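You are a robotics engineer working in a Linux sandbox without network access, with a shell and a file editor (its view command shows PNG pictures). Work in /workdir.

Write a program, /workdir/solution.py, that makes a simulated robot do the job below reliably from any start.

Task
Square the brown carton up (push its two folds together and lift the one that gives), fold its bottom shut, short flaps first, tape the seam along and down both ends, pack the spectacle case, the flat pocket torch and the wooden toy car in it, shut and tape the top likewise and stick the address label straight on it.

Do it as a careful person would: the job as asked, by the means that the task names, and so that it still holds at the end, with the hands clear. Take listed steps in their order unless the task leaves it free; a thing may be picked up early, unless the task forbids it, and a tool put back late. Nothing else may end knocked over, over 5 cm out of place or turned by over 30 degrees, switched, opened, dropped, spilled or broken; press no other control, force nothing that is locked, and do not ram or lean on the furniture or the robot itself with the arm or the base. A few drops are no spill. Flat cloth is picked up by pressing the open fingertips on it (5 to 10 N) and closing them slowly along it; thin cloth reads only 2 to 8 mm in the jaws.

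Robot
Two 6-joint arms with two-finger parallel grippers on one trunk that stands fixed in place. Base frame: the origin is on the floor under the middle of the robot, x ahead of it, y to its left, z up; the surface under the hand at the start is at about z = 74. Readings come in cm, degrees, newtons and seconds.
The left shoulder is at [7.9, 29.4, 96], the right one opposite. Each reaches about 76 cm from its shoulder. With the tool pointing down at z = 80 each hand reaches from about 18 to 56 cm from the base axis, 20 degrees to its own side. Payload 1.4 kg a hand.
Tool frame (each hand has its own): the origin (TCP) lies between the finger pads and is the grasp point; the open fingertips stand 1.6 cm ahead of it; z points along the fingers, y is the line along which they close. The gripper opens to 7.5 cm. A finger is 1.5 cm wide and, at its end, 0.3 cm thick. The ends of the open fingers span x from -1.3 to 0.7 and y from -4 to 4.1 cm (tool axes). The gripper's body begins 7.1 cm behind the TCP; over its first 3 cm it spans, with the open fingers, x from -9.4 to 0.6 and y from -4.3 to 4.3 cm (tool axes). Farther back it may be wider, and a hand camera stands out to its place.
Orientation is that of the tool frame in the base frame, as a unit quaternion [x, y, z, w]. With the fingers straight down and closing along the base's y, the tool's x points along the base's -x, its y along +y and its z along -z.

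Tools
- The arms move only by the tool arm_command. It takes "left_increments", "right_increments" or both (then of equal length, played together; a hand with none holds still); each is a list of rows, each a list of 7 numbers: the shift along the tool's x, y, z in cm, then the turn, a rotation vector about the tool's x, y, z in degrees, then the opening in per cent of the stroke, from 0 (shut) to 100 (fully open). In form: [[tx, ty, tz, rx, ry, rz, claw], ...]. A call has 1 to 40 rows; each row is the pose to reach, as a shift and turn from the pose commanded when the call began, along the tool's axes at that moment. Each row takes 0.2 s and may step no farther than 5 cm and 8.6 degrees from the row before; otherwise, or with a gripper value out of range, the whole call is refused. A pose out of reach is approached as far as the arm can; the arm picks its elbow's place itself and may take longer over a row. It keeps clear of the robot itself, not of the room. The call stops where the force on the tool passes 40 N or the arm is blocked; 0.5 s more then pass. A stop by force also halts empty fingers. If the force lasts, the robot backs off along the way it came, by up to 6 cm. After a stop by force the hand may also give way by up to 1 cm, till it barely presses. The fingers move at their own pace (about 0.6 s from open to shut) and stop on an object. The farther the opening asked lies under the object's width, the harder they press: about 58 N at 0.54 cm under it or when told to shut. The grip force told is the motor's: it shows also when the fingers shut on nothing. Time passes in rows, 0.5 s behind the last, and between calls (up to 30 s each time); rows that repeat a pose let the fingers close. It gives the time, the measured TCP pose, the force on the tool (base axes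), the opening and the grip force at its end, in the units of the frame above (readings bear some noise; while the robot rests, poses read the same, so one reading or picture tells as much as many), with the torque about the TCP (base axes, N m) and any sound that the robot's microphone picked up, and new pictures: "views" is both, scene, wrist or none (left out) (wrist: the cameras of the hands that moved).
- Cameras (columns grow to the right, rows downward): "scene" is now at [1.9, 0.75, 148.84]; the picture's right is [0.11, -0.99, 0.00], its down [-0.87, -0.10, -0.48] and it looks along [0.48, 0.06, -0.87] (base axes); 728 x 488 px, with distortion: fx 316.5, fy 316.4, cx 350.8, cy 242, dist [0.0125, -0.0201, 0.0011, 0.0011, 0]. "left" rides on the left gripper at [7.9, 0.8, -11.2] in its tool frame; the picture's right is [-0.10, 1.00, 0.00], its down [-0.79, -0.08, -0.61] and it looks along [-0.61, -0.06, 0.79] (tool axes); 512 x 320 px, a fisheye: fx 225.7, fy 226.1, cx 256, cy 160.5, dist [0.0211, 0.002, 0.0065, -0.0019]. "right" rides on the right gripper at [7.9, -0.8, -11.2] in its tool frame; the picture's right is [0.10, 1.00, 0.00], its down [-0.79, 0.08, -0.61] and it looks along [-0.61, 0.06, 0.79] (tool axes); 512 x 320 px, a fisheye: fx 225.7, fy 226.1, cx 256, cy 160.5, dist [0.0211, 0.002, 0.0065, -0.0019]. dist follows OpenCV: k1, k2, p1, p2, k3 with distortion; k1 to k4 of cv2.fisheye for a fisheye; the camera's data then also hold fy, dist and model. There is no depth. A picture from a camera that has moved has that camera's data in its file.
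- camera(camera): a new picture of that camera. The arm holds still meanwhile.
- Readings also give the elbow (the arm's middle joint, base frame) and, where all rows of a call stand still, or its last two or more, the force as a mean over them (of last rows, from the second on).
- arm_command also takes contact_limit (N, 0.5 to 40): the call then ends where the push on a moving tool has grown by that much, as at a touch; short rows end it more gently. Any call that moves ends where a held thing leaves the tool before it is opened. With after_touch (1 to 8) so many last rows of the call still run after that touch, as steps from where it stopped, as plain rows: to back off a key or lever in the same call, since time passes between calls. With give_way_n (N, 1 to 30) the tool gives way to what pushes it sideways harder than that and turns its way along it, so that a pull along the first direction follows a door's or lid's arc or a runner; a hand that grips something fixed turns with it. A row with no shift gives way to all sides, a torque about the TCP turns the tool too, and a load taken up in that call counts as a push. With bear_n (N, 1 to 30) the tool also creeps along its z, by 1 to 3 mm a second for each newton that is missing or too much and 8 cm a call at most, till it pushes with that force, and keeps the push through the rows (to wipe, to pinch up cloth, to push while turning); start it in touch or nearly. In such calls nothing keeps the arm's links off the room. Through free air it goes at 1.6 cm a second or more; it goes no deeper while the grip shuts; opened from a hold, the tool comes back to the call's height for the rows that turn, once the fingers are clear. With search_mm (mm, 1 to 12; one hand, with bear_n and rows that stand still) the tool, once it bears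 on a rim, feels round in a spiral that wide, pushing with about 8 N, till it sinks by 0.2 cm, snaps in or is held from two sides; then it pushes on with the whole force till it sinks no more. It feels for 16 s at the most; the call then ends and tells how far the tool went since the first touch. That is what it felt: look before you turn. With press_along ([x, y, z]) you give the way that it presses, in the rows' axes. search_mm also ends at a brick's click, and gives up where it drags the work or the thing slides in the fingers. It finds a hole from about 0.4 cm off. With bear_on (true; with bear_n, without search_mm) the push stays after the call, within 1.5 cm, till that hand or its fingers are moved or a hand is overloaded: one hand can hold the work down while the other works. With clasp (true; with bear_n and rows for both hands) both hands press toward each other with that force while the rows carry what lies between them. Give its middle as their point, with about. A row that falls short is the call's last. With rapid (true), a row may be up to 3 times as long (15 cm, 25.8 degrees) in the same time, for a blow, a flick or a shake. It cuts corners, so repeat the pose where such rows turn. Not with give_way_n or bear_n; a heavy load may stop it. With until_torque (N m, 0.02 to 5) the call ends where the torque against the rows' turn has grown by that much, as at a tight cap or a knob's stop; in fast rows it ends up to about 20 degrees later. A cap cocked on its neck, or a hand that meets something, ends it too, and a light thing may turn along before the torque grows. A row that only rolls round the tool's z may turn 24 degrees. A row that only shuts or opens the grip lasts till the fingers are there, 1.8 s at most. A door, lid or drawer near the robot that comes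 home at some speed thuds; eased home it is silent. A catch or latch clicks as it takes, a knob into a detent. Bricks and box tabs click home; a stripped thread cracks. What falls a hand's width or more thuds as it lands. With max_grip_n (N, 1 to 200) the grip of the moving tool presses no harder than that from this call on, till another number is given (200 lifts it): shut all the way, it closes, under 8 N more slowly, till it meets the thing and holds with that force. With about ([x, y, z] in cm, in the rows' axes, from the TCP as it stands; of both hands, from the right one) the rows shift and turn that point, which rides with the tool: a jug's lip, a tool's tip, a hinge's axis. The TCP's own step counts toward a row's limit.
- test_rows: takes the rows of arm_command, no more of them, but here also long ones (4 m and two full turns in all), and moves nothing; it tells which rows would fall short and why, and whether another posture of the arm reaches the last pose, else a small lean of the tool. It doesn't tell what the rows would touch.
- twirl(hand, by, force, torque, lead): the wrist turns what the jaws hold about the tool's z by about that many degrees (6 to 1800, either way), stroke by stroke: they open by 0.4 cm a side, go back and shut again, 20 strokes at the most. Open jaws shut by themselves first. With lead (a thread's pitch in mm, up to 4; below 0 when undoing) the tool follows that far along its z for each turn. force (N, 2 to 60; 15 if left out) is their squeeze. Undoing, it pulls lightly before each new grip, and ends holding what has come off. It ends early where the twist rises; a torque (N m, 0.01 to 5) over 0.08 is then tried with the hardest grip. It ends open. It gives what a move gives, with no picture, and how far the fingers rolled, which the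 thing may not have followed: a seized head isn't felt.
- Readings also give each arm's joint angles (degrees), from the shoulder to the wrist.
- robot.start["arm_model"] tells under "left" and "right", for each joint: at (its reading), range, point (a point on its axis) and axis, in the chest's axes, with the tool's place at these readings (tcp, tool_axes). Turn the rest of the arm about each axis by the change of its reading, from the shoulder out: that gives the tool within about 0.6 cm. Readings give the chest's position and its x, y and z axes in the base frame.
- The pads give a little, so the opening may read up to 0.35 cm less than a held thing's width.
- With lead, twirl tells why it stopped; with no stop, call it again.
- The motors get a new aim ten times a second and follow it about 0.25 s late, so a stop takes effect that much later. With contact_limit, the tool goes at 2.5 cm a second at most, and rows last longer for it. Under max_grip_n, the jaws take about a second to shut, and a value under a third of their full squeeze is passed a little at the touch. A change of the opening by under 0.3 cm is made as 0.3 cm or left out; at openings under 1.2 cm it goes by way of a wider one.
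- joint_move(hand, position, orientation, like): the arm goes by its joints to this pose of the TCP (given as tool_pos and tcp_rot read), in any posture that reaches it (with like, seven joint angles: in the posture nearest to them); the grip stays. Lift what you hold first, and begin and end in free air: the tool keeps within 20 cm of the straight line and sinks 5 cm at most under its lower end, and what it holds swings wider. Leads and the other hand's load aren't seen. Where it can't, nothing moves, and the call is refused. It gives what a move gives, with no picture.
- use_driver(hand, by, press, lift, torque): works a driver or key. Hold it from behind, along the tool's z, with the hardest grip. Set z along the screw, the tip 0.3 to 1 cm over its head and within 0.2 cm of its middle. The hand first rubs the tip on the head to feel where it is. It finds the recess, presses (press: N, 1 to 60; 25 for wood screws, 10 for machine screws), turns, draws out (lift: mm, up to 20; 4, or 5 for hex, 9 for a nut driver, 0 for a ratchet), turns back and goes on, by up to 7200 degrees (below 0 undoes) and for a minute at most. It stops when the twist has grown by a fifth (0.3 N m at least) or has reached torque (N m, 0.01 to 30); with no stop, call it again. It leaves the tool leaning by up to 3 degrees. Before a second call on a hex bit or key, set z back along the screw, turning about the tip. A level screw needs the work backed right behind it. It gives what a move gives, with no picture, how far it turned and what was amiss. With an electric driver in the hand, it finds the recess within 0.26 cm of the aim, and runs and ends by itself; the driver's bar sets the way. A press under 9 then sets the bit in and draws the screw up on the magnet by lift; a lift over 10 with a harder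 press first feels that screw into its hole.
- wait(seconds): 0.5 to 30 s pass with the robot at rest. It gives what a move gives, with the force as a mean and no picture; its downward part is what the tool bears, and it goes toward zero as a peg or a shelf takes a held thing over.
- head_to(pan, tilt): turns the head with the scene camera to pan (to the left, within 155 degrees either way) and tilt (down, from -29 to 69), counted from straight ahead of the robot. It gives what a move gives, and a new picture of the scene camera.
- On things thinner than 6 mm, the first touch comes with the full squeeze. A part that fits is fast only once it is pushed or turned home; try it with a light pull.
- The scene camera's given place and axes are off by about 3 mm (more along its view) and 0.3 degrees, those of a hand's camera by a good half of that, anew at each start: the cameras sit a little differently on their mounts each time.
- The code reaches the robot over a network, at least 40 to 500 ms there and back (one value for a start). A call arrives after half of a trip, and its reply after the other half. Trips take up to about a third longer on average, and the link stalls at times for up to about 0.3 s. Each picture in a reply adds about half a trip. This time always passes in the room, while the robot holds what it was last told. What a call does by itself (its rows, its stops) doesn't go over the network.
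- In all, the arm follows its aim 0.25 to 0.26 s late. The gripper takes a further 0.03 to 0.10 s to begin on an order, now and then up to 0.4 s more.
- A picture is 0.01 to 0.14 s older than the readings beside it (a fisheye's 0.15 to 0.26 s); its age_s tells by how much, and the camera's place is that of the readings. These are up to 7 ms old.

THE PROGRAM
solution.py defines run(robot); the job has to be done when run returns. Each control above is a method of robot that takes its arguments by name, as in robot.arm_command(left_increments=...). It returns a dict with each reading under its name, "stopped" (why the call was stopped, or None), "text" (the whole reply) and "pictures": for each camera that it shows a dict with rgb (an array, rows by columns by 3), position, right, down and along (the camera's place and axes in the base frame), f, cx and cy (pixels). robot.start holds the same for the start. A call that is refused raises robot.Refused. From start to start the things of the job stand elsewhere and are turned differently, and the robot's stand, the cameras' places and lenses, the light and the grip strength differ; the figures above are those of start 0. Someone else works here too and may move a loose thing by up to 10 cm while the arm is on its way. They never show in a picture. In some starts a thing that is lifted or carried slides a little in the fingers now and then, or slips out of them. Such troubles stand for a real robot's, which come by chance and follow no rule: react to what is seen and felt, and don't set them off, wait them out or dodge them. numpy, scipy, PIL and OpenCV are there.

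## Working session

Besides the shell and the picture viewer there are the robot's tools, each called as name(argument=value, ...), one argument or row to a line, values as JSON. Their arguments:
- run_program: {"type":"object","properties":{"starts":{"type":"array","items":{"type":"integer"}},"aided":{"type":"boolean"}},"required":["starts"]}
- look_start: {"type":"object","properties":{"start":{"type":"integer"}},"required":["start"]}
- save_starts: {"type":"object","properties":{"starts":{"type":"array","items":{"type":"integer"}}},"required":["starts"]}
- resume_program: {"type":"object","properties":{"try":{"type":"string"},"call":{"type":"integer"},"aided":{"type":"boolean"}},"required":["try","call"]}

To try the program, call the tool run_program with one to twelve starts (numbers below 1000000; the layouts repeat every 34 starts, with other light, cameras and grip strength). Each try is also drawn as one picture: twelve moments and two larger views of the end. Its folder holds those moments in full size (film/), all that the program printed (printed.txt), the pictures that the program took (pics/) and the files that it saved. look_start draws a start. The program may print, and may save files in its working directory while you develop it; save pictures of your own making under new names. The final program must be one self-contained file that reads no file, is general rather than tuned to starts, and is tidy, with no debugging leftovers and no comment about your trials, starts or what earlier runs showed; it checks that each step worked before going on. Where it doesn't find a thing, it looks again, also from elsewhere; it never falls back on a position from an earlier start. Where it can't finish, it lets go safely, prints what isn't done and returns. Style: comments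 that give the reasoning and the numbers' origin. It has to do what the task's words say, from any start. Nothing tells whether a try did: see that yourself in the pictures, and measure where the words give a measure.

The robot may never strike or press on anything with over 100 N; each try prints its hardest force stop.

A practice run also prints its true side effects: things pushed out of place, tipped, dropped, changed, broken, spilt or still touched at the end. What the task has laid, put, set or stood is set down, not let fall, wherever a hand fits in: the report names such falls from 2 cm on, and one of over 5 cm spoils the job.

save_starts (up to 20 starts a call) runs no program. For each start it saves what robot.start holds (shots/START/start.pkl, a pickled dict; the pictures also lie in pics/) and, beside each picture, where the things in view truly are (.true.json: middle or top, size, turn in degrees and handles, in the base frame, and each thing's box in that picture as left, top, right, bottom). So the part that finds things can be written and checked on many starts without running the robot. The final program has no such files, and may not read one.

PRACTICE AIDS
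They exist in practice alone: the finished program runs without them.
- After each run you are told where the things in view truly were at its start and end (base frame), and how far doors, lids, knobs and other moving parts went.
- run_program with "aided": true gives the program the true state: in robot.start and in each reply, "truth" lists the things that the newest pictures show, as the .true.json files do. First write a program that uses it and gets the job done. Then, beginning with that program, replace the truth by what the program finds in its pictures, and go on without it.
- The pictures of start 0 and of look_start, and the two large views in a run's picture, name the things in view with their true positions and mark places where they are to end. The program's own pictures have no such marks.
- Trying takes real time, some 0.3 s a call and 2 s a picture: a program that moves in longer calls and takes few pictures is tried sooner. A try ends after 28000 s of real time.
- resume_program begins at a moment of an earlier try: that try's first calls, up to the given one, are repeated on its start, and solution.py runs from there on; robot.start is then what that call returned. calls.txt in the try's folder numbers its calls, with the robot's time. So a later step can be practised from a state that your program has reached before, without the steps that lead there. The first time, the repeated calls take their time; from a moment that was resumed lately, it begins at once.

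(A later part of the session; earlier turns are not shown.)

run_program(
  starts=[271,272,273,274,275,276,277,278,279,280,281,282],
)

```text
start 271: the program ran to its end; ended at 1708 s after 792 calls; force stops 0; side effects: none; picture: runs/101_start271/film.png
truly, at the start (base frame, cm): brown carton middle [33.8, -20.0, 74.2], turned -84.0 degrees; spectacle case middle [32.7, 26.8, 75.7], turned -47.0 degrees; brown carton inside top [29.3, -20.4, 82.3], turned -84.0 degrees; flat pocket torch middle [35.4, 6.6, 75.5], turned -49.0 degrees; wooden toy car middle [46.5, 1.2, 75.9], turned 109.0 degrees; address label middle [58.1, 9.5, 81.5], turned -88.0 degrees; brown carton left wall middle [33.5, -17.0, 74.8], turned to 2.0 degrees (shut 90.0, open 0.0); brown carton back wall middle [35.4, -35.9, 75.1], turned to 178.0 degrees (shut 90.0, open 0.0); brown carton left top flap middle [42.2, -16.1, 74.8], turned to 0.0 degrees (shut 90.0, open 0.0); brown carton front top flap middle [42.8, -19.0, 74.2], turned to 0.0 degrees (shut 90.0, open 0.0); brown carton left bottom flap middle [24.8, -17.8, 74.8], turned to 0.0 degrees (shut 90.0, open 0.0); brown carton front bottom flap middle [24.7, -20.9, 74.2], turned to 0.0 degrees (shut 90.0, open 0.0); brown carton back top flap middle [44.4, -34.9, 75.1], turned to 0.0 degrees (shut 90.0, open 0.0); brown carton back bottom flap middle [26.3, -36.8, 75.1], turned to 0.0 degrees (shut 90.0, open 0.0); label feeder middle [60.7, 9.5, 77.7], turned -88.0 degrees; blue tape gun middle [44.4, -55.4, 76.9], turned -8.0 degrees
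truly, at the end (base frame, cm): brown carton middle [50.6, -14.7, 79.2], turned -51.0 degrees; address label middle [47.5, -16.9, 84.5], turned -141.0 degrees
truly, parts that move: brown carton left wall turns from 90 (shut) to 0 (open) degrees: 2 at the start, 2 to 134.5 on the way, 89.9 at the end; brown carton back wall turns from 90 (shut) to 0 (open) degrees: 178 at the start, 45.5 to 178 on the way, 90.1 at the end; brown carton left top flap turns from 90 (shut) to 0 (open) degrees: 0 at the start, -5.4 to 90 on the way, 90 at the end; brown carton front top flap turns from 90 (shut) to 0 (open) degrees: 0 at the start, -39 to 90.3 on the way, 90.1 at the end; brown carton left bottom flap turns from 90 (shut) to 0 (open) degrees: 0 at the start, -20 to 91.4 on the way, 89.7 at the end; brown carton front bottom flap turns from 90 (shut) to 0 (open) degrees: 0 at the start, -40.1 to 90.3 on the way, 90 at the end; brown carton back top flap turns from 90 (shut) to 0 (open) degrees: 0 at the start, -36.2 to 90.3 on the way, 90.3 at the end; brown carton back bottom flap turns from 90 (shut) to 0 (open) degrees: 0 at the start, -18.7 to 90.3 on the way, 90 at the end
Trouble: the carton does not stay square
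Trouble: the carton does not stay square
The carton is packed, taped and labelled.

start 272: the program ran to its end; ended at 1984 s after 876 calls; force stops 0; side effects: none; picture: runs/101_start272/film.png
truly, at the start (base frame, cm): brown carton middle [37.0, -12.0, 74.2], turned -90.0 degrees; spectacle case middle [32.8, 26.2, 75.7], turned -44.0 degrees; brown carton inside top [32.5, -12.0, 82.3], turned -90.0 degrees; flat pocket torch middle [51.1, 25.9, 75.5], turned 157.0 degrees; wooden toy car middle [27.4, 6.9, 75.9], turned -165.0 degrees; address label middle [56.5, 13.0, 81.5], turned -90.0 degrees; brown carton left bottom flap middle [28.3, -9.0, 74.8], turned to 0.0 degrees (shut 90.0, open 0.0); brown carton left wall middle [37.0, -9.0, 74.8], turned to 2.0 degrees (shut 90.0, open 0.0); brown carton front bottom flap middle [27.9, -12.0, 74.2], turned to 0.0 degrees (shut 90.0, open 0.0); brown carton left top flap middle [45.7, -9.0, 74.8], turned to 0.0 degrees (shut 90.0, open 0.0); brown carton front top flap middle [46.1, -12.0, 74.2], turned to 0.0 degrees (shut 90.0, open 0.0); brown carton back bottom flap middle [27.9, -28.0, 75.1], turned to 0.0 degrees (shut 90.0, open 0.0); brown carton back wall middle [37.0, -28.0, 75.1], turned to 178.0 degrees (shut 90.0, open 0.0); brown carton back top flap middle [46.1, -28.0, 75.1], turned to 0.0 degrees (shut 90.0, open 0.0); label feeder middle [59.1, 13.0, 77.7], turned -90.0 degrees
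truly, at the end (base frame, cm): brown carton middle [50.8, -12.7, 79.2], turned -46.0 degrees; address label middle [47.2, -15.8, 84.5], turned -135.0 degrees; blue tape gun middle [41.2, -55.8, 76.9], turned 7.0 degrees
truly, parts that move: brown carton left bottom flap turns from 90 (shut) to 0 (open) degrees: 0 at the start, 0 to 98.4 on the way, 89.7 at the end; brown carton left wall turns from 90 (shut) to 0 (open) degrees: 2 at the start, 2 to 130.6 on the way, 89.8 at the end; brown carton front bottom flap turns from 90 (shut) to 0 (open) degrees: 0 at the start, -37.8 to 90.3 on the way, 89.5 at the end; brown carton left top flap turns from 90 (shut) to 0 (open) degrees: 0 at the start, 0 to 97.4 on the way, 90 at the end; brown carton front top flap turns from 90 (shut) to 0 (open) degrees: 0 at the start, -32.5 to 90.3 on the way, 90.1 at the end; brown carton back bottom flap turns from 90 (shut) to 0 (open) degrees: 0 at the start, -8.8 to 90.3 on the way, 90 at the end; brown carton back wall turns from 90 (shut) to 0 (open) degrees: 178 at the start, 49.4 to 178 on the way, 90.2 at the end; brown carton back top flap turns from 90 (shut) to 0 (open) degrees: 0 at the start, -36.1 to 90.3 on the way, 90.3 at the end
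The carton is packed, taped and labelled.

start 273: the program ran to its end; ended at 1575 s after 688 calls; force stops 0; side effects: none; picture: runs/101_start273/film.png
truly, at the start (base frame, cm): brown carton middle [49.8, -10.0, 74.2], turned -83.0 degrees; spectacle case middle [57.0, 23.7, 75.7], turned -165.0 degrees; brown carton inside top [45.4, -10.5, 82.3], turned -83.0 degrees; flat pocket torch middle [46.6, 11.4, 75.5], turned -27.0 degrees; wooden toy car middle [31.8, 3.1, 75.9], turned -92.0 degrees; address label middle [66.5, 7.7, 81.5], turned -64.0 degrees; brown carton front bottom flap middle [40.7, -11.1, 74.2], turned to 0.0 degrees (shut 90.0, open 0.0); brown carton left bottom flap middle [40.8, -8.0, 74.8], turned to 0.0 degrees (shut 90.0, open 0.0); brown carton back bottom flap middle [42.6, -26.9, 75.1], turned to 0.0 degrees (shut 90.0, open 0.0); brown carton left wall middle [49.4, -7.0, 74.8], turned to 2.0 degrees (shut 90.0, open 0.0); brown carton back wall middle [51.7, -25.9, 75.1], turned to 178.0 degrees (shut 90.0, open 0.0); brown carton left top flap middle [58.1, -6.0, 74.8], turned to 0.0 degrees (shut 90.0, open 0.0); brown carton front top flap middle [58.9, -8.9, 74.2], turned to 0.0 degrees (shut 90.0, open 0.0); brown carton back top flap middle [60.7, -24.8, 75.1], turned to 0.0 degrees (shut 90.0, open 0.0); blue tape gun middle [45.8, -54.8, 76.9], turned 24.0 degrees; carton leaflet middle [78.0, -22.7, 87.3], turned -89.0 degrees
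truly, at the end (base frame, cm): brown carton middle [48.8, -12.5, 79.2], turned -52.0 degrees; address label middle [45.4, -16.9, 84.5], turned -142.0 degrees
truly, parts that move: brown carton front bottom flap turns from 90 (shut) to 0 (open) degrees: 0 at the start, -36.5 to 90.3 on the way, 89.9 at the end; brown carton left bottom flap turns from 90 (shut) to 0 (open) degrees: 0 at the start, -1.6 to 96.1 on the way, 89.7 at the end; brown carton back bottom flap turns from 90 (shut) to 0 (open) degrees: 0 at the start, -13.8 to 90.3 on the way, 89.9 at the end; brown carton left wall turns from 90 (shut) to 0 (open) degrees: 2 at the start, 2 to 129.9 on the way, 89.9 at the end; brown carton back wall turns from 90 (shut) to 0 (open) degrees: 178 at the start, 50.1 to 178 on the way, 90.1 at the end; brown carton left top flap turns from 90 (shut) to 0 (open) degrees: 0 at the start, -2 to 99.3 on the way, 89.9 at the end; brown carton front top flap turns from 90 (shut) to 0 (open) degrees: 0 at the start, -37.7 to 90.3 on the way, 90.1 at the end; brown carton back top flap turns from 90 (shut) to 0 (open) degrees: 0 at the start, -37.6 to 90.3 on the way, 90.2 at the end
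The carton is packed, taped and labelled.

start 274: the program ran to its end; ended at 1753 s after 788 calls; force stops 0; side effects: none; picture: runs/101_start274/film.png
truly, at the start (base frame, cm): spectacle case middle [51.0, 19.5, 75.7], turned 174.0 degrees; brown carton inside top [49.5, -17.8, 82.3], turned -90.0 degrees; flat pocket torch middle [39.0, 1.5, 75.5], turned 166.0 degrees; wooden toy car middle [28.2, 8.7, 75.9], turned -93.0 degrees; address label middle [52.3, 5.1, 81.5], turned -94.0 degrees; brown carton left bottom flap middle [45.3, -14.7, 74.8], turned to 0.0 degrees (shut 90.0, open 0.0); brown carton front bottom flap middle [44.9, -17.8, 74.2], turned to 0.0 degrees (shut 90.0, open 0.0); brown carton back bottom flap middle [44.8, -33.7, 75.1], turned to 0.0 degrees (shut 90.0, open 0.0); brown carton left wall middle [54.0, -14.8, 74.8], turned to 2.0 degrees (shut 90.0, open 0.0); brown carton back wall middle [53.9, -33.8, 75.1], turned to 178.0 degrees (shut 90.0, open 0.0); label feeder middle [54.9, 5.0, 77.7], turned -94.0 degrees; brown carton left top flap middle [62.8, -14.8, 74.8], turned to 0.0 degrees (shut 90.0, open 0.0); brown carton front top flap middle [63.1, -17.8, 74.2], turned to 0.0 degrees (shut 90.0, open 0.0); brown carton back top flap middle [63.1, -33.8, 75.1], turned to 0.0 degrees (shut 90.0, open 0.0); blue tape gun middle [41.7, -52.6, 76.9], turned 12.0 degrees
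truly, at the end (base frame, cm): brown carton middle [49.3, -14.2, 79.2], turned -42.0 degrees; address label middle [46.0, -17.5, 84.5], turned -132.0 degrees; blue tape gun middle [42.7, -52.3, 76.9], turned 11.0 degrees
truly, parts that move: brown carton left bottom flap turns from 90 (shut) to 0 (open) degrees: 0 at the start, -8 to 96 on the way, 89.7 at the end; brown carton front bottom flap turns from 90 (shut) to 0 (open) degrees: 0 at the start, -38.6 to 90.3 on the way, 89.9 at the end; brown carton back bottom flap turns from 90 (shut) to 0 (open) degrees: 0 at the start, -4.3 to 90 on the way, 89.9 at the end; brown carton left wall turns from 90 (shut) to 0 (open) degrees: 2 at the start, 2 to 132.6 on the way, 89.8 at the end; brown carton back wall turns from 90 (shut) to 0 (open) degrees: 178 at the start, 47.4 to 178 on the way, 90.2 at the end; brown carton left top flap turns from 90 (shut) to 0 (open) degrees: 0 at the start, 0 to 90 on the way, 90 at the end; brown carton front top flap turns from 90 (shut) to 0 (open) degrees: 0 at the start, -35.6 to 90.3 on the way, 89.5 at the end; brown carton back top flap turns from 90 (shut) to 0 (open) degrees: 0 at the start, -37.9 to 90.3 on the way, 90.3 at the end
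The carton is packed, taped and labelled.

start 275: the program ran to its end; ended at 1205 s after 656 calls; force stops 36, the hardest at 55 N; side effects: none; picture: runs/101_start275/film.png
truly, at the start (base frame, cm): brown carton middle [47.0, -17.0, 74.2], turned -90.0 degrees; spectacle case middle [41.6, 19.4, 75.7], turned -20.0 degrees; brown carton inside top [42.5, -17.0, 82.3], turned -90.0 degrees; flat pocket torch middle [54.1, 8.8, 75.5], turned -91.0 degrees; wooden toy car middle [31.1, 7.2, 75.9], turned 86.0 degrees; address label middle [66.5, 8.0, 81.5], turned -90.0 degrees; brown carton left bottom flap middle [38.3, -14.0, 74.8], turned to 0.0 degrees (shut 90.0, open 0.0); brown carton front bottom flap middle [37.9, -17.0, 74.2], turned to 0.0 degrees (shut 90.0, open 0.0); brown carton left wall middle [47.0, -14.0, 74.8], turned to 2.0 degrees (shut 90.0, open 0.0); brown carton back bottom flap middle [37.9, -33.0, 75.1], turned to 0.0 degrees (shut 90.0, open 0.0); brown carton back wall middle [47.0, -33.0, 75.1], turned to 178.0 degrees (shut 90.0, open 0.0); brown carton left top flap middle [55.7, -14.0, 74.8], turned to 0.0 degrees (shut 90.0, open 0.0); brown carton front top flap middle [56.1, -17.0, 74.2], turned to 0.0 degrees (shut 90.0, open 0.0); brown carton back top flap middle [56.1, -33.0, 75.1], turned to 0.0 degrees (shut 90.0, open 0.0)
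truly, at the end (base frame, cm): brown carton middle [54.0, -20.4, 79.2], turned -65.0 degrees; spectacle case middle [43.8, -25.8, 76.4], turned -64.0 degrees; brown carton inside top [46.6, -23.8, 74.8], turned -65.0 degrees; flat pocket torch middle [59.4, 8.6, 75.5], turned -93.0 degrees; wooden toy car middle [50.0, -22.9, 76.4], turned -68.0 degrees; address label middle [66.6, 7.9, 81.5], turned -90.0 degrees; brown carton back top flap middle [38.1, -27.8, 88.2], turned to -17.8 degrees (shut 90.0, open 0.0)
truly, parts that move: brown carton left bottom flap turns from 90 (shut) to 0 (open) degrees: 0 at the start, 0 to 91.6 on the way, 89.8 at the end; brown carton front bottom flap turns from 90 (shut) to 0 (open) degrees: 0 at the start, -39.3 to 90.3 on the way, 90.1 at the end; brown carton left wall turns from 90 (shut) to 0 (open) degrees: 2 at the start, 2 to 132.7 on the way, 89.8 at the end; brown carton back bottom flap turns from 90 (shut) to 0 (open) degrees: 0 at the start, -13 to 90.3 on the way, 90.1 at the end; brown carton back wall turns from 90 (shut) to 0 (open) degrees: 178 at the start, 47.3 to 178 on the way, 90.2 at the end; brown carton left top flap turns from 90 (shut) to 0 (open) degrees: 0 at the start, -0.7 to 0 on the way, -0.6 at the end; brown carton front top flap turns from 90 (shut) to 0 (open) degrees: 0 at the start, -35 to 3.8 on the way, -15.1 at the end; brown carton back top flap turns from 90 (shut) to 0 (open) degrees: 0 at the start, -38.5 to 5 on the way, -17.8 at the end
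Trouble: cannot get hold of the flat pocket torch
Trouble: cannot get hold of the flat pocket torch
Trouble: cannot get hold of the flat pocket torch
Trouble: cannot get hold of the flat pocket torch
Trouble: cannot get hold of the flat pocket torch
Not done: pack the goods; fold the top shut; tape the top; stick the label on

start 276: the program ran to its end; ended at 1646 s after 726 calls; force stops 0; side effects: none; picture: runs/101_start276/film.png
truly, at the start (base frame, cm): brown carton middle [37.9, -21.1, 74.2], turned -88.0 degrees; spectacle case middle [51.0, 26.0, 75.7], turned 169.0 degrees; brown carton inside top [33.4, -21.2, 82.3], turned -88.0 degrees; flat pocket torch middle [44.8, 5.6, 75.5], turned 157.0 degrees; wooden toy car middle [27.9, 3.4, 75.9], turned 78.0 degrees; address label middle [58.3, 6.6, 81.5], turned -118.0 degrees; brown carton left wall middle [37.8, -18.1, 74.8], turned to 2.0 degrees (shut 90.0, open 0.0); brown carton left bottom flap middle [29.0, -18.4, 74.8], turned to 0.0 degrees (shut 90.0, open 0.0); brown carton front bottom flap middle [28.7, -21.4, 74.2], turned to 0.0 degrees (shut 90.0, open 0.0); brown carton left top flap middle [46.5, -17.8, 74.8], turned to 0.0 degrees (shut 90.0, open 0.0); brown carton front top flap middle [47.0, -20.8, 74.2], turned to 0.0 degrees (shut 90.0, open 0.0); brown carton back wall middle [38.4, -37.1, 75.1], turned to 178.0 degrees (shut 90.0, open 0.0); brown carton back bottom flap middle [29.3, -37.4, 75.1], turned to 0.0 degrees (shut 90.0, open 0.0); brown carton back top flap middle [47.6, -36.7, 75.1], turned to 0.0 degrees (shut 90.0, open 0.0); label feeder middle [60.6, 5.4, 77.7], turned -118.0 degrees; blue tape gun middle [43.8, -55.4, 76.9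], turned 24.0 degrees
truly, at the end (base frame, cm): brown carton middle [49.4, -13.2, 79.2], turned -50.0 degrees; address label middle [45.4, -15.3, 84.5], turned -142.0 degrees
truly, parts that move: brown carton left wall turns from 90 (shut) to 0 (open) degrees: 2 at the start, 2 to 134.8 on the way, 89.8 at the end; brown carton left bottom flap turns from 90 (shut) to 0 (open) degrees: 0 at the start, -3.1 to 91.3 on the way, 89.7 at the end; brown carton front bottom flap turns from 90 (shut) to 0 (open) degrees: 0 at the start, -38.3 to 90.3 on the way, 90 at the end; brown carton left top flap turns from 90 (shut) to 0 (open) degrees: 0 at the start, -0.9 to 90 on the way, 90 at the end; brown carton front top flap turns from 90 (shut) to 0 (open) degrees: 0 at the start, -38 to 90.3 on the way, 90.1 at the end; brown carton back wall turns from 90 (shut) to 0 (open) degrees: 178 at the start, 45.2 to 178 on the way, 90.2 at the end; brown carton back bottom flap turns from 90 (shut) to 0 (open) degrees: 0 at the start, -15.3 to 90.3 on the way, 90 at the end; brown carton back top flap turns from 90 (shut) to 0 (open) degrees: 0 at the start, -38.1 to 90.3 on the way, 90.3 at the end
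The carton is packed, taped and labelled.

start 277: the program ran to its end; ended at 705 s after 399 calls; force stops 0; side effects: none; picture: runs/101_start277/film.png
truly, at the start (base frame, cm): spectacle case middle [55.2, 6.1, 75.7], turned -89.0 degrees; brown carton inside top [47.4, -16.9, 82.3], turned -87.0 degrees; flat pocket torch middle [75.2, -2.9, 75.5], turned 169.0 degrees; wooden toy car middle [41.9, 2.9, 75.9], turned 164.0 degrees; address label middle [73.0, 8.7, 81.5], turned -92.0 degrees; brown carton back bottom flap middle [43.7, -33.2, 75.1], turned to 0.0 degrees (shut 90.0, open 0.0); brown carton front bottom flap middle [42.7, -17.2, 74.2], turned to 0.0 degrees (shut 90.0, open 0.0); brown carton left bottom flap middle [42.9, -14.2, 74.8], turned to 0.0 degrees (shut 90.0, open 0.0); brown carton back wall middle [52.8, -32.6, 75.1], turned to 178.0 degrees (shut 90.0, open 0.0); brown carton left wall middle [51.6, -13.7, 74.8], turned to 2.0 degrees (shut 90.0, open 0.0); brown carton back top flap middle [61.9, -32.1, 75.1], turned to 0.0 degrees (shut 90.0, open 0.0); brown carton front top flap middle [60.9, -16.1, 74.2], turned to 0.0 degrees (shut 90.0, open 0.0); brown carton left top flap middle [60.4, -13.1, 74.8], turned to 0.0 degrees (shut 90.0, open 0.0)
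truly, at the end (base frame, cm): brown carton middle [52.4, -15.4, 74.2], turned -94.0 degrees; spectacle case middle [59.3, 10.6, 75.7], turned -1.0 degrees; brown carton inside top [47.9, -15.1, 82.3], turned -94.0 degrees; flat pocket torch middle [42.7, 15.2, 75.5], turned -178.0 degrees; wooden toy car middle [40.5, 4.8, 75.9], turned -143.0 degrees; address label middle [73.0, 8.7, 81.5], turned -92.0 degrees
truly, parts that move: brown carton back bottom flap turns from 90 (shut) to 0 (open) degrees: 0 at the start, -0.9 to 0 on the way, -0.9 at the end; brown carton front bottom flap turns from 90 (shut) to 0 (open) degrees: 0 at the start, 0 to 0.3 on the way, 0.2 at the end; brown carton left bottom flap turns from 90 (shut) to 0 (open) degrees: 0 at the start, 0 to 0 on the way, 0 at the end; brown carton back wall turns from 90 (shut) to 0 (open) degrees: 178 at the start, 73.7 to 178 on the way, 130.6 at the end; brown carton left wall turns from 90 (shut) to 0 (open) degrees: 2 at the start, 2 to 106.3 on the way, 49.4 at the end; brown carton back top flap turns from 90 (shut) to 0 (open) degrees: 0 at the start, 0 to 0 on the way, 0 at the end; brown carton front top flap turns from 90 (shut) to 0 (open) degrees: 0 at the start, 0 to 1 on the way, 1 at the end; brown carton left top flap turns from 90 (shut) to 0 (open) degrees: 0 at the start, 0 to 0 on the way, 0 at the end
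Trouble: cannot get hold of a flap
Trouble: cannot get hold of a flap
Trouble: cannot get hold of a flap
Trouble: cannot get hold of a flap
Trouble: cannot get hold of a flap
Not done: square the carton up; fold the bottom shut; tape the bottom; turn the carton over; pack the goods; fold the top shut; tape the top; stick the label on

start 278: the program ran to its end; ended at 1805 s after 767 calls; force stops 0; side effects: none; picture: runs/101_start278/film.png
truly, at the start (base frame, cm): brown carton middle [36.3, -18.0, 74.2], turned -95.0 degrees; spectacle case middle [40.3, 21.2, 75.7], turned 163.0 degrees; brown carton inside top [31.8, -17.6, 82.3], turned -95.0 degrees; flat pocket torch middle [40.4, 8.8, 75.5], turned -33.0 degrees; wooden toy car middle [28.7, 5.3, 75.9], turned 79.0 degrees; address label middle [58.6, -5.7, 81.5], turned -94.0 degrees; brown carton left wall middle [36.5, -15.0, 74.8], turned to 2.0 degrees (shut 90.0, open 0.0); brown carton left bottom flap middle [27.8, -14.3, 74.8], turned to 0.0 degrees (shut 90.0, open 0.0); brown carton front bottom flap middle [27.2, -17.3, 74.2], turned to 0.0 degrees (shut 90.0, open 0.0); brown carton back wall middle [34.9, -34.0, 75.1], turned to 178.0 degrees (shut 90.0, open 0.0); brown carton left top flap middle [45.2, -15.8, 74.8], turned to 0.0 degrees (shut 90.0, open 0.0); brown carton front top flap middle [45.4, -18.8, 74.2], turned to 0.0 degrees (shut 90.0, open 0.0); brown carton back bottom flap middle [25.8, -33.2, 75.1], turned to 0.0 degrees (shut 90.0, open 0.0); brown carton back top flap middle [44.0, -34.7, 75.1], turned to 0.0 degrees (shut 90.0, open 0.0); label feeder middle [61.2, -5.9, 77.7], turned -94.0 degrees
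truly, at the end (base frame, cm): brown carton middle [51.7, -19.4, 79.2], turned -56.0 degrees; address label middle [47.4, -21.5, 84.5], turned -146.0 degrees
truly, parts that move: brown carton left wall turns from 90 (shut) to 0 (open) degrees: 2 at the start, 2 to 132.4 on the way, 89.8 at the end; brown carton left bottom flap turns from 90 (shut) to 0 (open) degrees: 0 at the start, -5.7 to 91 on the way, 89.7 at the end; brown carton front bottom flap turns from 90 (shut) to 0 (open) degrees: 0 at the start, -36.7 to 90.3 on the way, 89.9 at the end; brown carton back wall turns from 90 (shut) to 0 (open) degrees: 178 at the start, 47.6 to 178 on the way, 90.2 at the end; brown carton left top flap turns from 90 (shut) to 0 (open) degrees: 0 at the start, -1.2 to 90 on the way, 90 at the end; brown carton front top flap turns from 90 (shut) to 0 (open) degrees: 0 at the start, -35.6 to 90.3 on the way, 90.1 at the end; brown carton back bottom flap turns from 90 (shut) to 0 (open) degrees: 0 at the start, -12.9 to 90.3 on the way, 89.9 at the end; brown carton back top flap turns from 90 (shut) to 0 (open) degrees: 0 at the start, -40.6 to 90.3 on the way, 90.3 at the end
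The carton is packed, taped and labelled.

start 279: the program ran to its end; ended at 1701 s after 758 calls; force stops 0; side effects: none; picture: runs/101_start279/film.png
truly, at the start (base frame, cm): brown carton middle [46.8, -14.3, 74.2], turned -60.0 degrees; spectacle case middle [51.3, 24.5, 75.7], turned -100.0 degrees; brown carton inside top [43.0, -16.5, 82.3], turned -60.0 degrees; flat pocket torch middle [49.4, 6.7, 75.5], turned 129.0 degrees; wooden toy car middle [40.0, 25.6, 75.9], turned 18.0 degrees; address label middle [68.4, 10.2, 81.5], turned -63.0 degrees; brown carton left bottom flap middle [37.8, -16.1, 74.8], turned to 0.0 degrees (shut 90.0, open 0.0); brown carton front bottom flap middle [38.9, -18.9, 74.2], turned to 0.0 degrees (shut 90.0, open 0.0); brown carton left wall middle [45.3, -11.7, 74.8], turned to 2.0 degrees (shut 90.0, open 0.0); brown carton left top flap middle [52.9, -7.3, 74.8], turned to 0.0 degrees (shut 90.0, open 0.0); brown carton front top flap middle [54.7, -9.7, 74.2], turned to 0.0 degrees (shut 90.0, open 0.0); brown carton back bottom flap middle [46.9, -32.7, 75.1], turned to 0.0 degrees (shut 90.0, open 0.0); brown carton back wall middle [54.8, -28.1, 75.1], turned to 178.0 degrees (shut 90.0, open 0.0); label feeder middle [70.7, 11.4, 77.7], turned -63.0 degrees
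truly, at the end (base frame, cm): brown carton middle [51.7, -13.0, 79.2], turned -46.0 degrees; address label middle [48.8, -15.9, 84.5], turned -135.0 degrees
truly, parts that move: brown carton left bottom flap turns from 90 (shut) to 0 (open) degrees: 0 at the start, -10.4 to 93.3 on the way, 89.7 at the end; brown carton front bottom flap turns from 90 (shut) to 0 (open) degrees: 0 at the start, -38.8 to 90.3 on the way, 89.9 at the end; brown carton left wall turns from 90 (shut) to 0 (open) degrees: 2 at the start, 2 to 131.9 on the way, 90 at the end; brown carton left top flap turns from 90 (shut) to 0 (open) degrees: 0 at the start, -0.2 to 93.1 on the way, 90 at the end; brown carton front top flap turns from 90 (shut) to 0 (open) degrees: 0 at the start, -34.1 to 90.3 on the way, 90.1 at the end; brown carton back bottom flap turns from 90 (shut) to 0 (open) degrees: 0 at the start, -10.1 to 90.3 on the way, 90 at the end; brown carton back wall turns from 90 (shut) to 0 (open) degrees: 178 at the start, 48.1 to 178 on the way, 90 at the end; brown carton back top flap turns from 90 (shut) to 0 (open) degrees: 0 at the start, -39.4 to 90.3 on the way, 90.3 at the end
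The carton is packed, taped and labelled.

start 280: the program ran to its end; ended at 2594 s after 1267 calls; force stops 0; side effects: none; picture: runs/101_start280/film.png
truly, at the start (base frame, cm): spectacle case middle [45.7, 24.6, 75.7], turned 23.0 degrees; brown carton inside top [47.5, -17.0, 82.3], turned -90.0 degrees; flat pocket torch middle [55.4, -1.6, 75.5], turned -163.0 degrees; wooden toy car middle [50.3, 13.2, 75.9], turned -11.0 degrees; address label middle [71.5, 8.0, 81.5], turned -90.0 degrees; brown carton left bottom flap middle [43.3, -14.0, 74.8], turned to 0.0 degrees (shut 90.0, open 0.0); brown carton front bottom flap middle [42.9, -17.0, 74.2], turned to 0.0 degrees (shut 90.0, open 0.0); brown carton back bottom flap middle [42.9, -33.0, 75.1], turned to 0.0 degrees (shut 90.0, open 0.0); brown carton left wall middle [52.0, -14.0, 74.8], turned to 2.0 degrees (shut 90.0, open 0.0); brown carton back wall middle [52.0, -33.0, 75.1], turned to 178.0 degrees (shut 90.0, open 0.0); brown carton left top flap middle [60.7, -14.0, 74.8], turned to 0.0 degrees (shut 90.0, open 0.0); brown carton front top flap middle [61.1, -17.0, 74.2], turned to 0.0 degrees (shut 90.0, open 0.0); brown carton back top flap middle [61.1, -33.0, 75.1], turned to 0.0 degrees (shut 90.0, open 0.0)
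truly, at the end (base frame, cm): brown carton middle [53.3, -10.1, 79.2], turned -43.0 degrees; address label middle [51.0, -13.1, 84.5], turned -132.0 degrees
truly, parts that move: brown carton left bottom flap turns from 90 (shut) to 0 (open) degrees: 0 at the start, -10 to 98.2 on the way, 89.7 at the end; brown carton front bottom flap turns from 90 (shut) to 0 (open) degrees: 0 at the start, -38.7 to 90.3 on the way, 90 at the end; brown carton back bottom flap turns from 90 (shut) to 0 (open) degrees: 0 at the start, -11.6 to 90.3 on the way, 89.9 at the end; brown carton left wall turns from 90 (shut) to 0 (open) degrees: 2 at the start, 2 to 131.1 on the way, 89.8 at the end; brown carton back wall turns from 90 (shut) to 0 (open) degrees: 178 at the start, 48.9 to 178 on the way, 90.2 at the end; brown carton left top flap turns from 90 (shut) to 0 (open) degrees: 0 at the start, -2.8 to 95 on the way, 90 at the end; brown carton front top flap turns from 90 (shut) to 0 (open) degrees: 0 at the start, -37.4 to 90.3 on the way, 90.1 at the end; brown carton back top flap turns from 90 (shut) to 0 (open) degrees: 0 at the start, -38 to 90.3 on the way, 90.3 at the end
The carton is packed, taped and labelled.

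start 281: the program ran to its end; ended at 680 s after 239 calls; force stops 0; side effects: none; picture: runs/101_start281/film.png
truly, at the start (base frame, cm): brown carton middle [34.7, -10.1, 74.2], turned -88.0 degrees; spectacle case middle [27.8, 28.4, 75.7], turned 161.0 degrees; brown carton inside top [30.3, -10.3, 82.3], turned -88.0 degrees; flat pocket torch middle [48.2, 21.3, 75.5], turned 55.0 degrees; wooden toy car middle [35.1, 13.2, 75.9], turned -26.0 degrees; address label middle [59.4, 11.4, 81.5], turned -82.0 degrees; brown carton left bottom flap middle [25.9, -7.4, 74.8], turned to 0.0 degrees (shut 90.0, open 0.0); brown carton front bottom flap middle [25.6, -10.4, 74.2], turned to 0.0 degrees (shut 90.0, open 0.0); brown carton left wall middle [34.6, -7.1, 74.8], turned to 2.0 degrees (shut 90.0, open 0.0); brown carton left top flap middle [43.4, -6.8, 74.8], turned to 0.0 degrees (shut 90.0, open 0.0); brown carton back bottom flap middle [26.2, -26.4, 75.1], turned to 0.0 degrees (shut 90.0, open 0.0); brown carton front top flap middle [43.9, -9.8, 74.2], turned to 0.0 degrees (shut 90.0, open 0.0); brown carton back wall middle [35.3, -26.1, 75.1], turned to 178.0 degrees (shut 90.0, open 0.0); label feeder middle [62.0, 11.8, 77.7], turned -82.0 degrees; brown carton back top flap middle [44.4, -25.8, 75.1], turned to 0.0 degrees (shut 90.0, open 0.0)
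truly, at the end (base frame, cm): brown carton middle [43.1, -23.0, 74.2], turned -136.0 degrees; spectacle case middle [27.8, 28.4, 75.7], turned 161.0 degrees; brown carton inside top [40.1, -19.8, 82.3], turned -136.0 degrees; flat pocket torch middle [48.2, 21.3, 75.5], turned 55.0 degrees; wooden toy car middle [35.1, 13.2, 75.9], turned -26.0 degrees; address label middle [59.4, 11.4, 81.5], turned -82.0 degrees; brown carton right wall middle [29.4, -36.1, 74.5], turned to 2.1 degrees (shut 90.0, open 0.0); brown carton right top flap middle [35.4, -42.4, 74.5], turned to 0.5 degrees (shut 90.0, open 0.0); brown carton back wall middle [31.6, -34.0, 75.1], turned to 177.9 degrees (shut 90.0, open 0.0); brown carton back bottom flap middle [25.3, -27.4, 75.1], turned to 0.3 degrees (shut 90.0, open 0.0)
truly, parts that move: brown carton left bottom flap turns from 90 (shut) to 0 (open) degrees: 0 at the start, -3 to 0.7 on the way, -0.8 at the end; brown carton front bottom flap turns from 90 (shut) to 0 (open) degrees: 0 at the start, 0 to 1.1 on the way, 0.8 at the end; brown carton left wall turns from 90 (shut) to 0 (open) degrees: 2 at the start, 2 to 19.1 on the way, 2.1 at the end; brown carton left top flap turns from 90 (shut) to 0 (open) degrees: 0 at the start, -0.4 to 0 on the way, -0.4 at the end; brown carton back bottom flap turns from 90 (shut) to 0 (open) degrees: 0 at the start, 0 to 1.7 on the way, 0.3 at the end; brown carton front top flap turns from 90 (shut) to 0 (open) degrees: 0 at the start, 0 to 0.8 on the way, 0.7 at the end; brown carton back wall turns from 90 (shut) to 0 (open) degrees: 178 at the start, 161 to 178 on the way, 177.9 at the end; brown carton back top flap turns from 90 (shut) to 0 (open) degrees: 0 at the start, -0.4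 to 0 on the way, -0.3 at the end
Trouble: found no way to reach the carton's folds
Trouble: found no way to reach the carton's folds
Trouble: found no way to reach the carton's folds
Trouble: found no way to reach the carton's folds
Trouble: found no way to reach the carton's folds
Not done: square the carton up; fold the bottom shut; tape the bottom; turn the carton over; pack the goods; fold the top shut; tape the top; stick the label on

start 282: the program ran to its end; ended at 1858 s after 773 calls; force stops 0; side effects: none; picture: runs/101_start282/film.png
truly, at the start (base frame, cm): brown carton middle [53.4, -19.8, 74.2], turned -112.0 degrees; spectacle case middle [47.1, 32.6, 75.7], turned -164.0 degrees; brown carton inside top [49.3, -18.1, 82.3], turned -112.0 degrees; flat pocket torch middle [56.1, 17.9, 75.5], turned -25.0 degrees; wooden toy car middle [51.4, 0.7, 75.9], turned 16.0 degrees; address label middle [68.8, 14.8, 81.5], turned -84.0 degrees; brown carton front bottom flap middle [44.9, -16.4, 74.2], turned to 0.0 degrees (shut 90.0, open 0.0); brown carton left bottom flap middle [46.4, -13.7, 74.8], turned to 0.0 degrees (shut 90.0, open 0.0); brown carton back bottom flap middle [38.9, -31.2, 75.1], turned to 0.0 degrees (shut 90.0, open 0.0); brown carton right bottom flap middle [38.1, -34.1, 74.5], turned to -0.0 degrees (shut 90.0, open 0.0); brown carton left wall middle [54.5, -17.0, 74.8], turned to 2.0 degrees (shut 90.0, open 0.0); brown carton back wall middle [47.4, -34.6, 75.1], turned to 178.0 degrees (shut 90.0, open 0.0); brown carton left top flap middle [62.6, -20.3, 74.8], turned to 0.0 degrees (shut 90.0, open 0.0); brown carton back top flap middle [55.8, -38.1, 75.1], turned to 0.0 degrees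 (shut 90.0, open 0.0)
truly, at the end (base frame, cm): brown carton middle [51.9, -11.5, 79.2], turned -43.0 degrees; address label middle [47.9, -14.2, 84.5], turned -133.0 degrees
truly, parts that move: brown carton front bottom flap turns from 90 (shut) to 0 (open) degrees: 0 at the start, -38.5 to 90.3 on the way, 90 at the end; brown carton left bottom flap turns from 90 (shut) to 0 (open) degrees: 0 at the start, 0 to 99.4 on the way, 89.7 at the end; brown carton back bottom flap turns from 90 (shut) to 0 (open) degrees: 0 at the start, -6.2 to 90.3 on the way, 90 at the end; brown carton right bottom flap turns from 90 (shut) to 0 (open) degrees: -0 at the start, -1.8 to 123 on the way, 89.7 at the end; brown carton left wall turns from 90 (shut) to 0 (open) degrees: 2 at the start, 2 to 130.9 on the way, 89.9 at the end; brown carton back wall turns from 90 (shut) to 0 (open) degrees: 178 at the start, 49.1 to 178 on the way, 90.1 at the end; brown carton left top flap turns from 90 (shut) to 0 (open) degrees: 0 at the start, 0 to 90.9 on the way, 89.8 at the end; brown carton back top flap turns from 90 (shut) to 0 (open) degrees: 0 at the start, -38.9 to 90.3 on the way, 90.1 at the end
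The carton is packed, taped and labelled.
```

```bash
cd /workdir && ls runs/101_start275 && cat runs/101_start275/printed.txt && grep -n "stop\|force" runs/101_start275/calls.txt | head -10; sed -n 1,5p runs/101_start275/calls.txt; ls runs/101_start275/pics | grep png | tail -60 | tr '\n' ' '
```

```text
calls.txt
film
film.png
pics
printed.txt
solution.py
Trouble: cannot get hold of the flat pocket torch
Trouble: cannot get hold of the flat pocket torch
Trouble: cannot get hold of the flat pocket torch
Trouble: cannot get hold of the flat pocket torch
Trouble: cannot get hold of the flat pocket torch
Not done: pack the goods; fold the top shut; tape the top; stick the label on
1 3.0 s arm_command
2 6.2 s arm_command
3 7.3 s head_to
4 26.7 s arm_command
5 29.9 s arm_command
358_left.png 367_scene.png 369_left.png 375_scene.png 382_scene.png 384_right.png 391_scene.png 403_right.png 406_left.png 416_left.png 419_left.png 428_left.png 431_left.png 437_left.png 444_left.png 452_left.png 458_scene.png 459_scene.png 461_right.png 468_scene.png 478_right.png 481_left.png 487_left.png 493_left.png 499_left.png 505_left.png 512_left.png 519_left.png 524_left.png 533_scene.png 534_scene.png 536_left.png 542_left.png 549_left.png 554_left.png 561_left.png 567_left.png 572_left.png 578_left.png 585_scene.png 586_scene.png 588_left.png 594_left.png 599_left.png 606_left.png 611_left.png 617_left.png 624_left.png 630_left.png 638_scene.png 639_scene.png 641_left.png 647_left.png 652_left.png 657_left.png 663_left.png 669_left.png 676_left.png 683_left.png 691_scene.png 
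```

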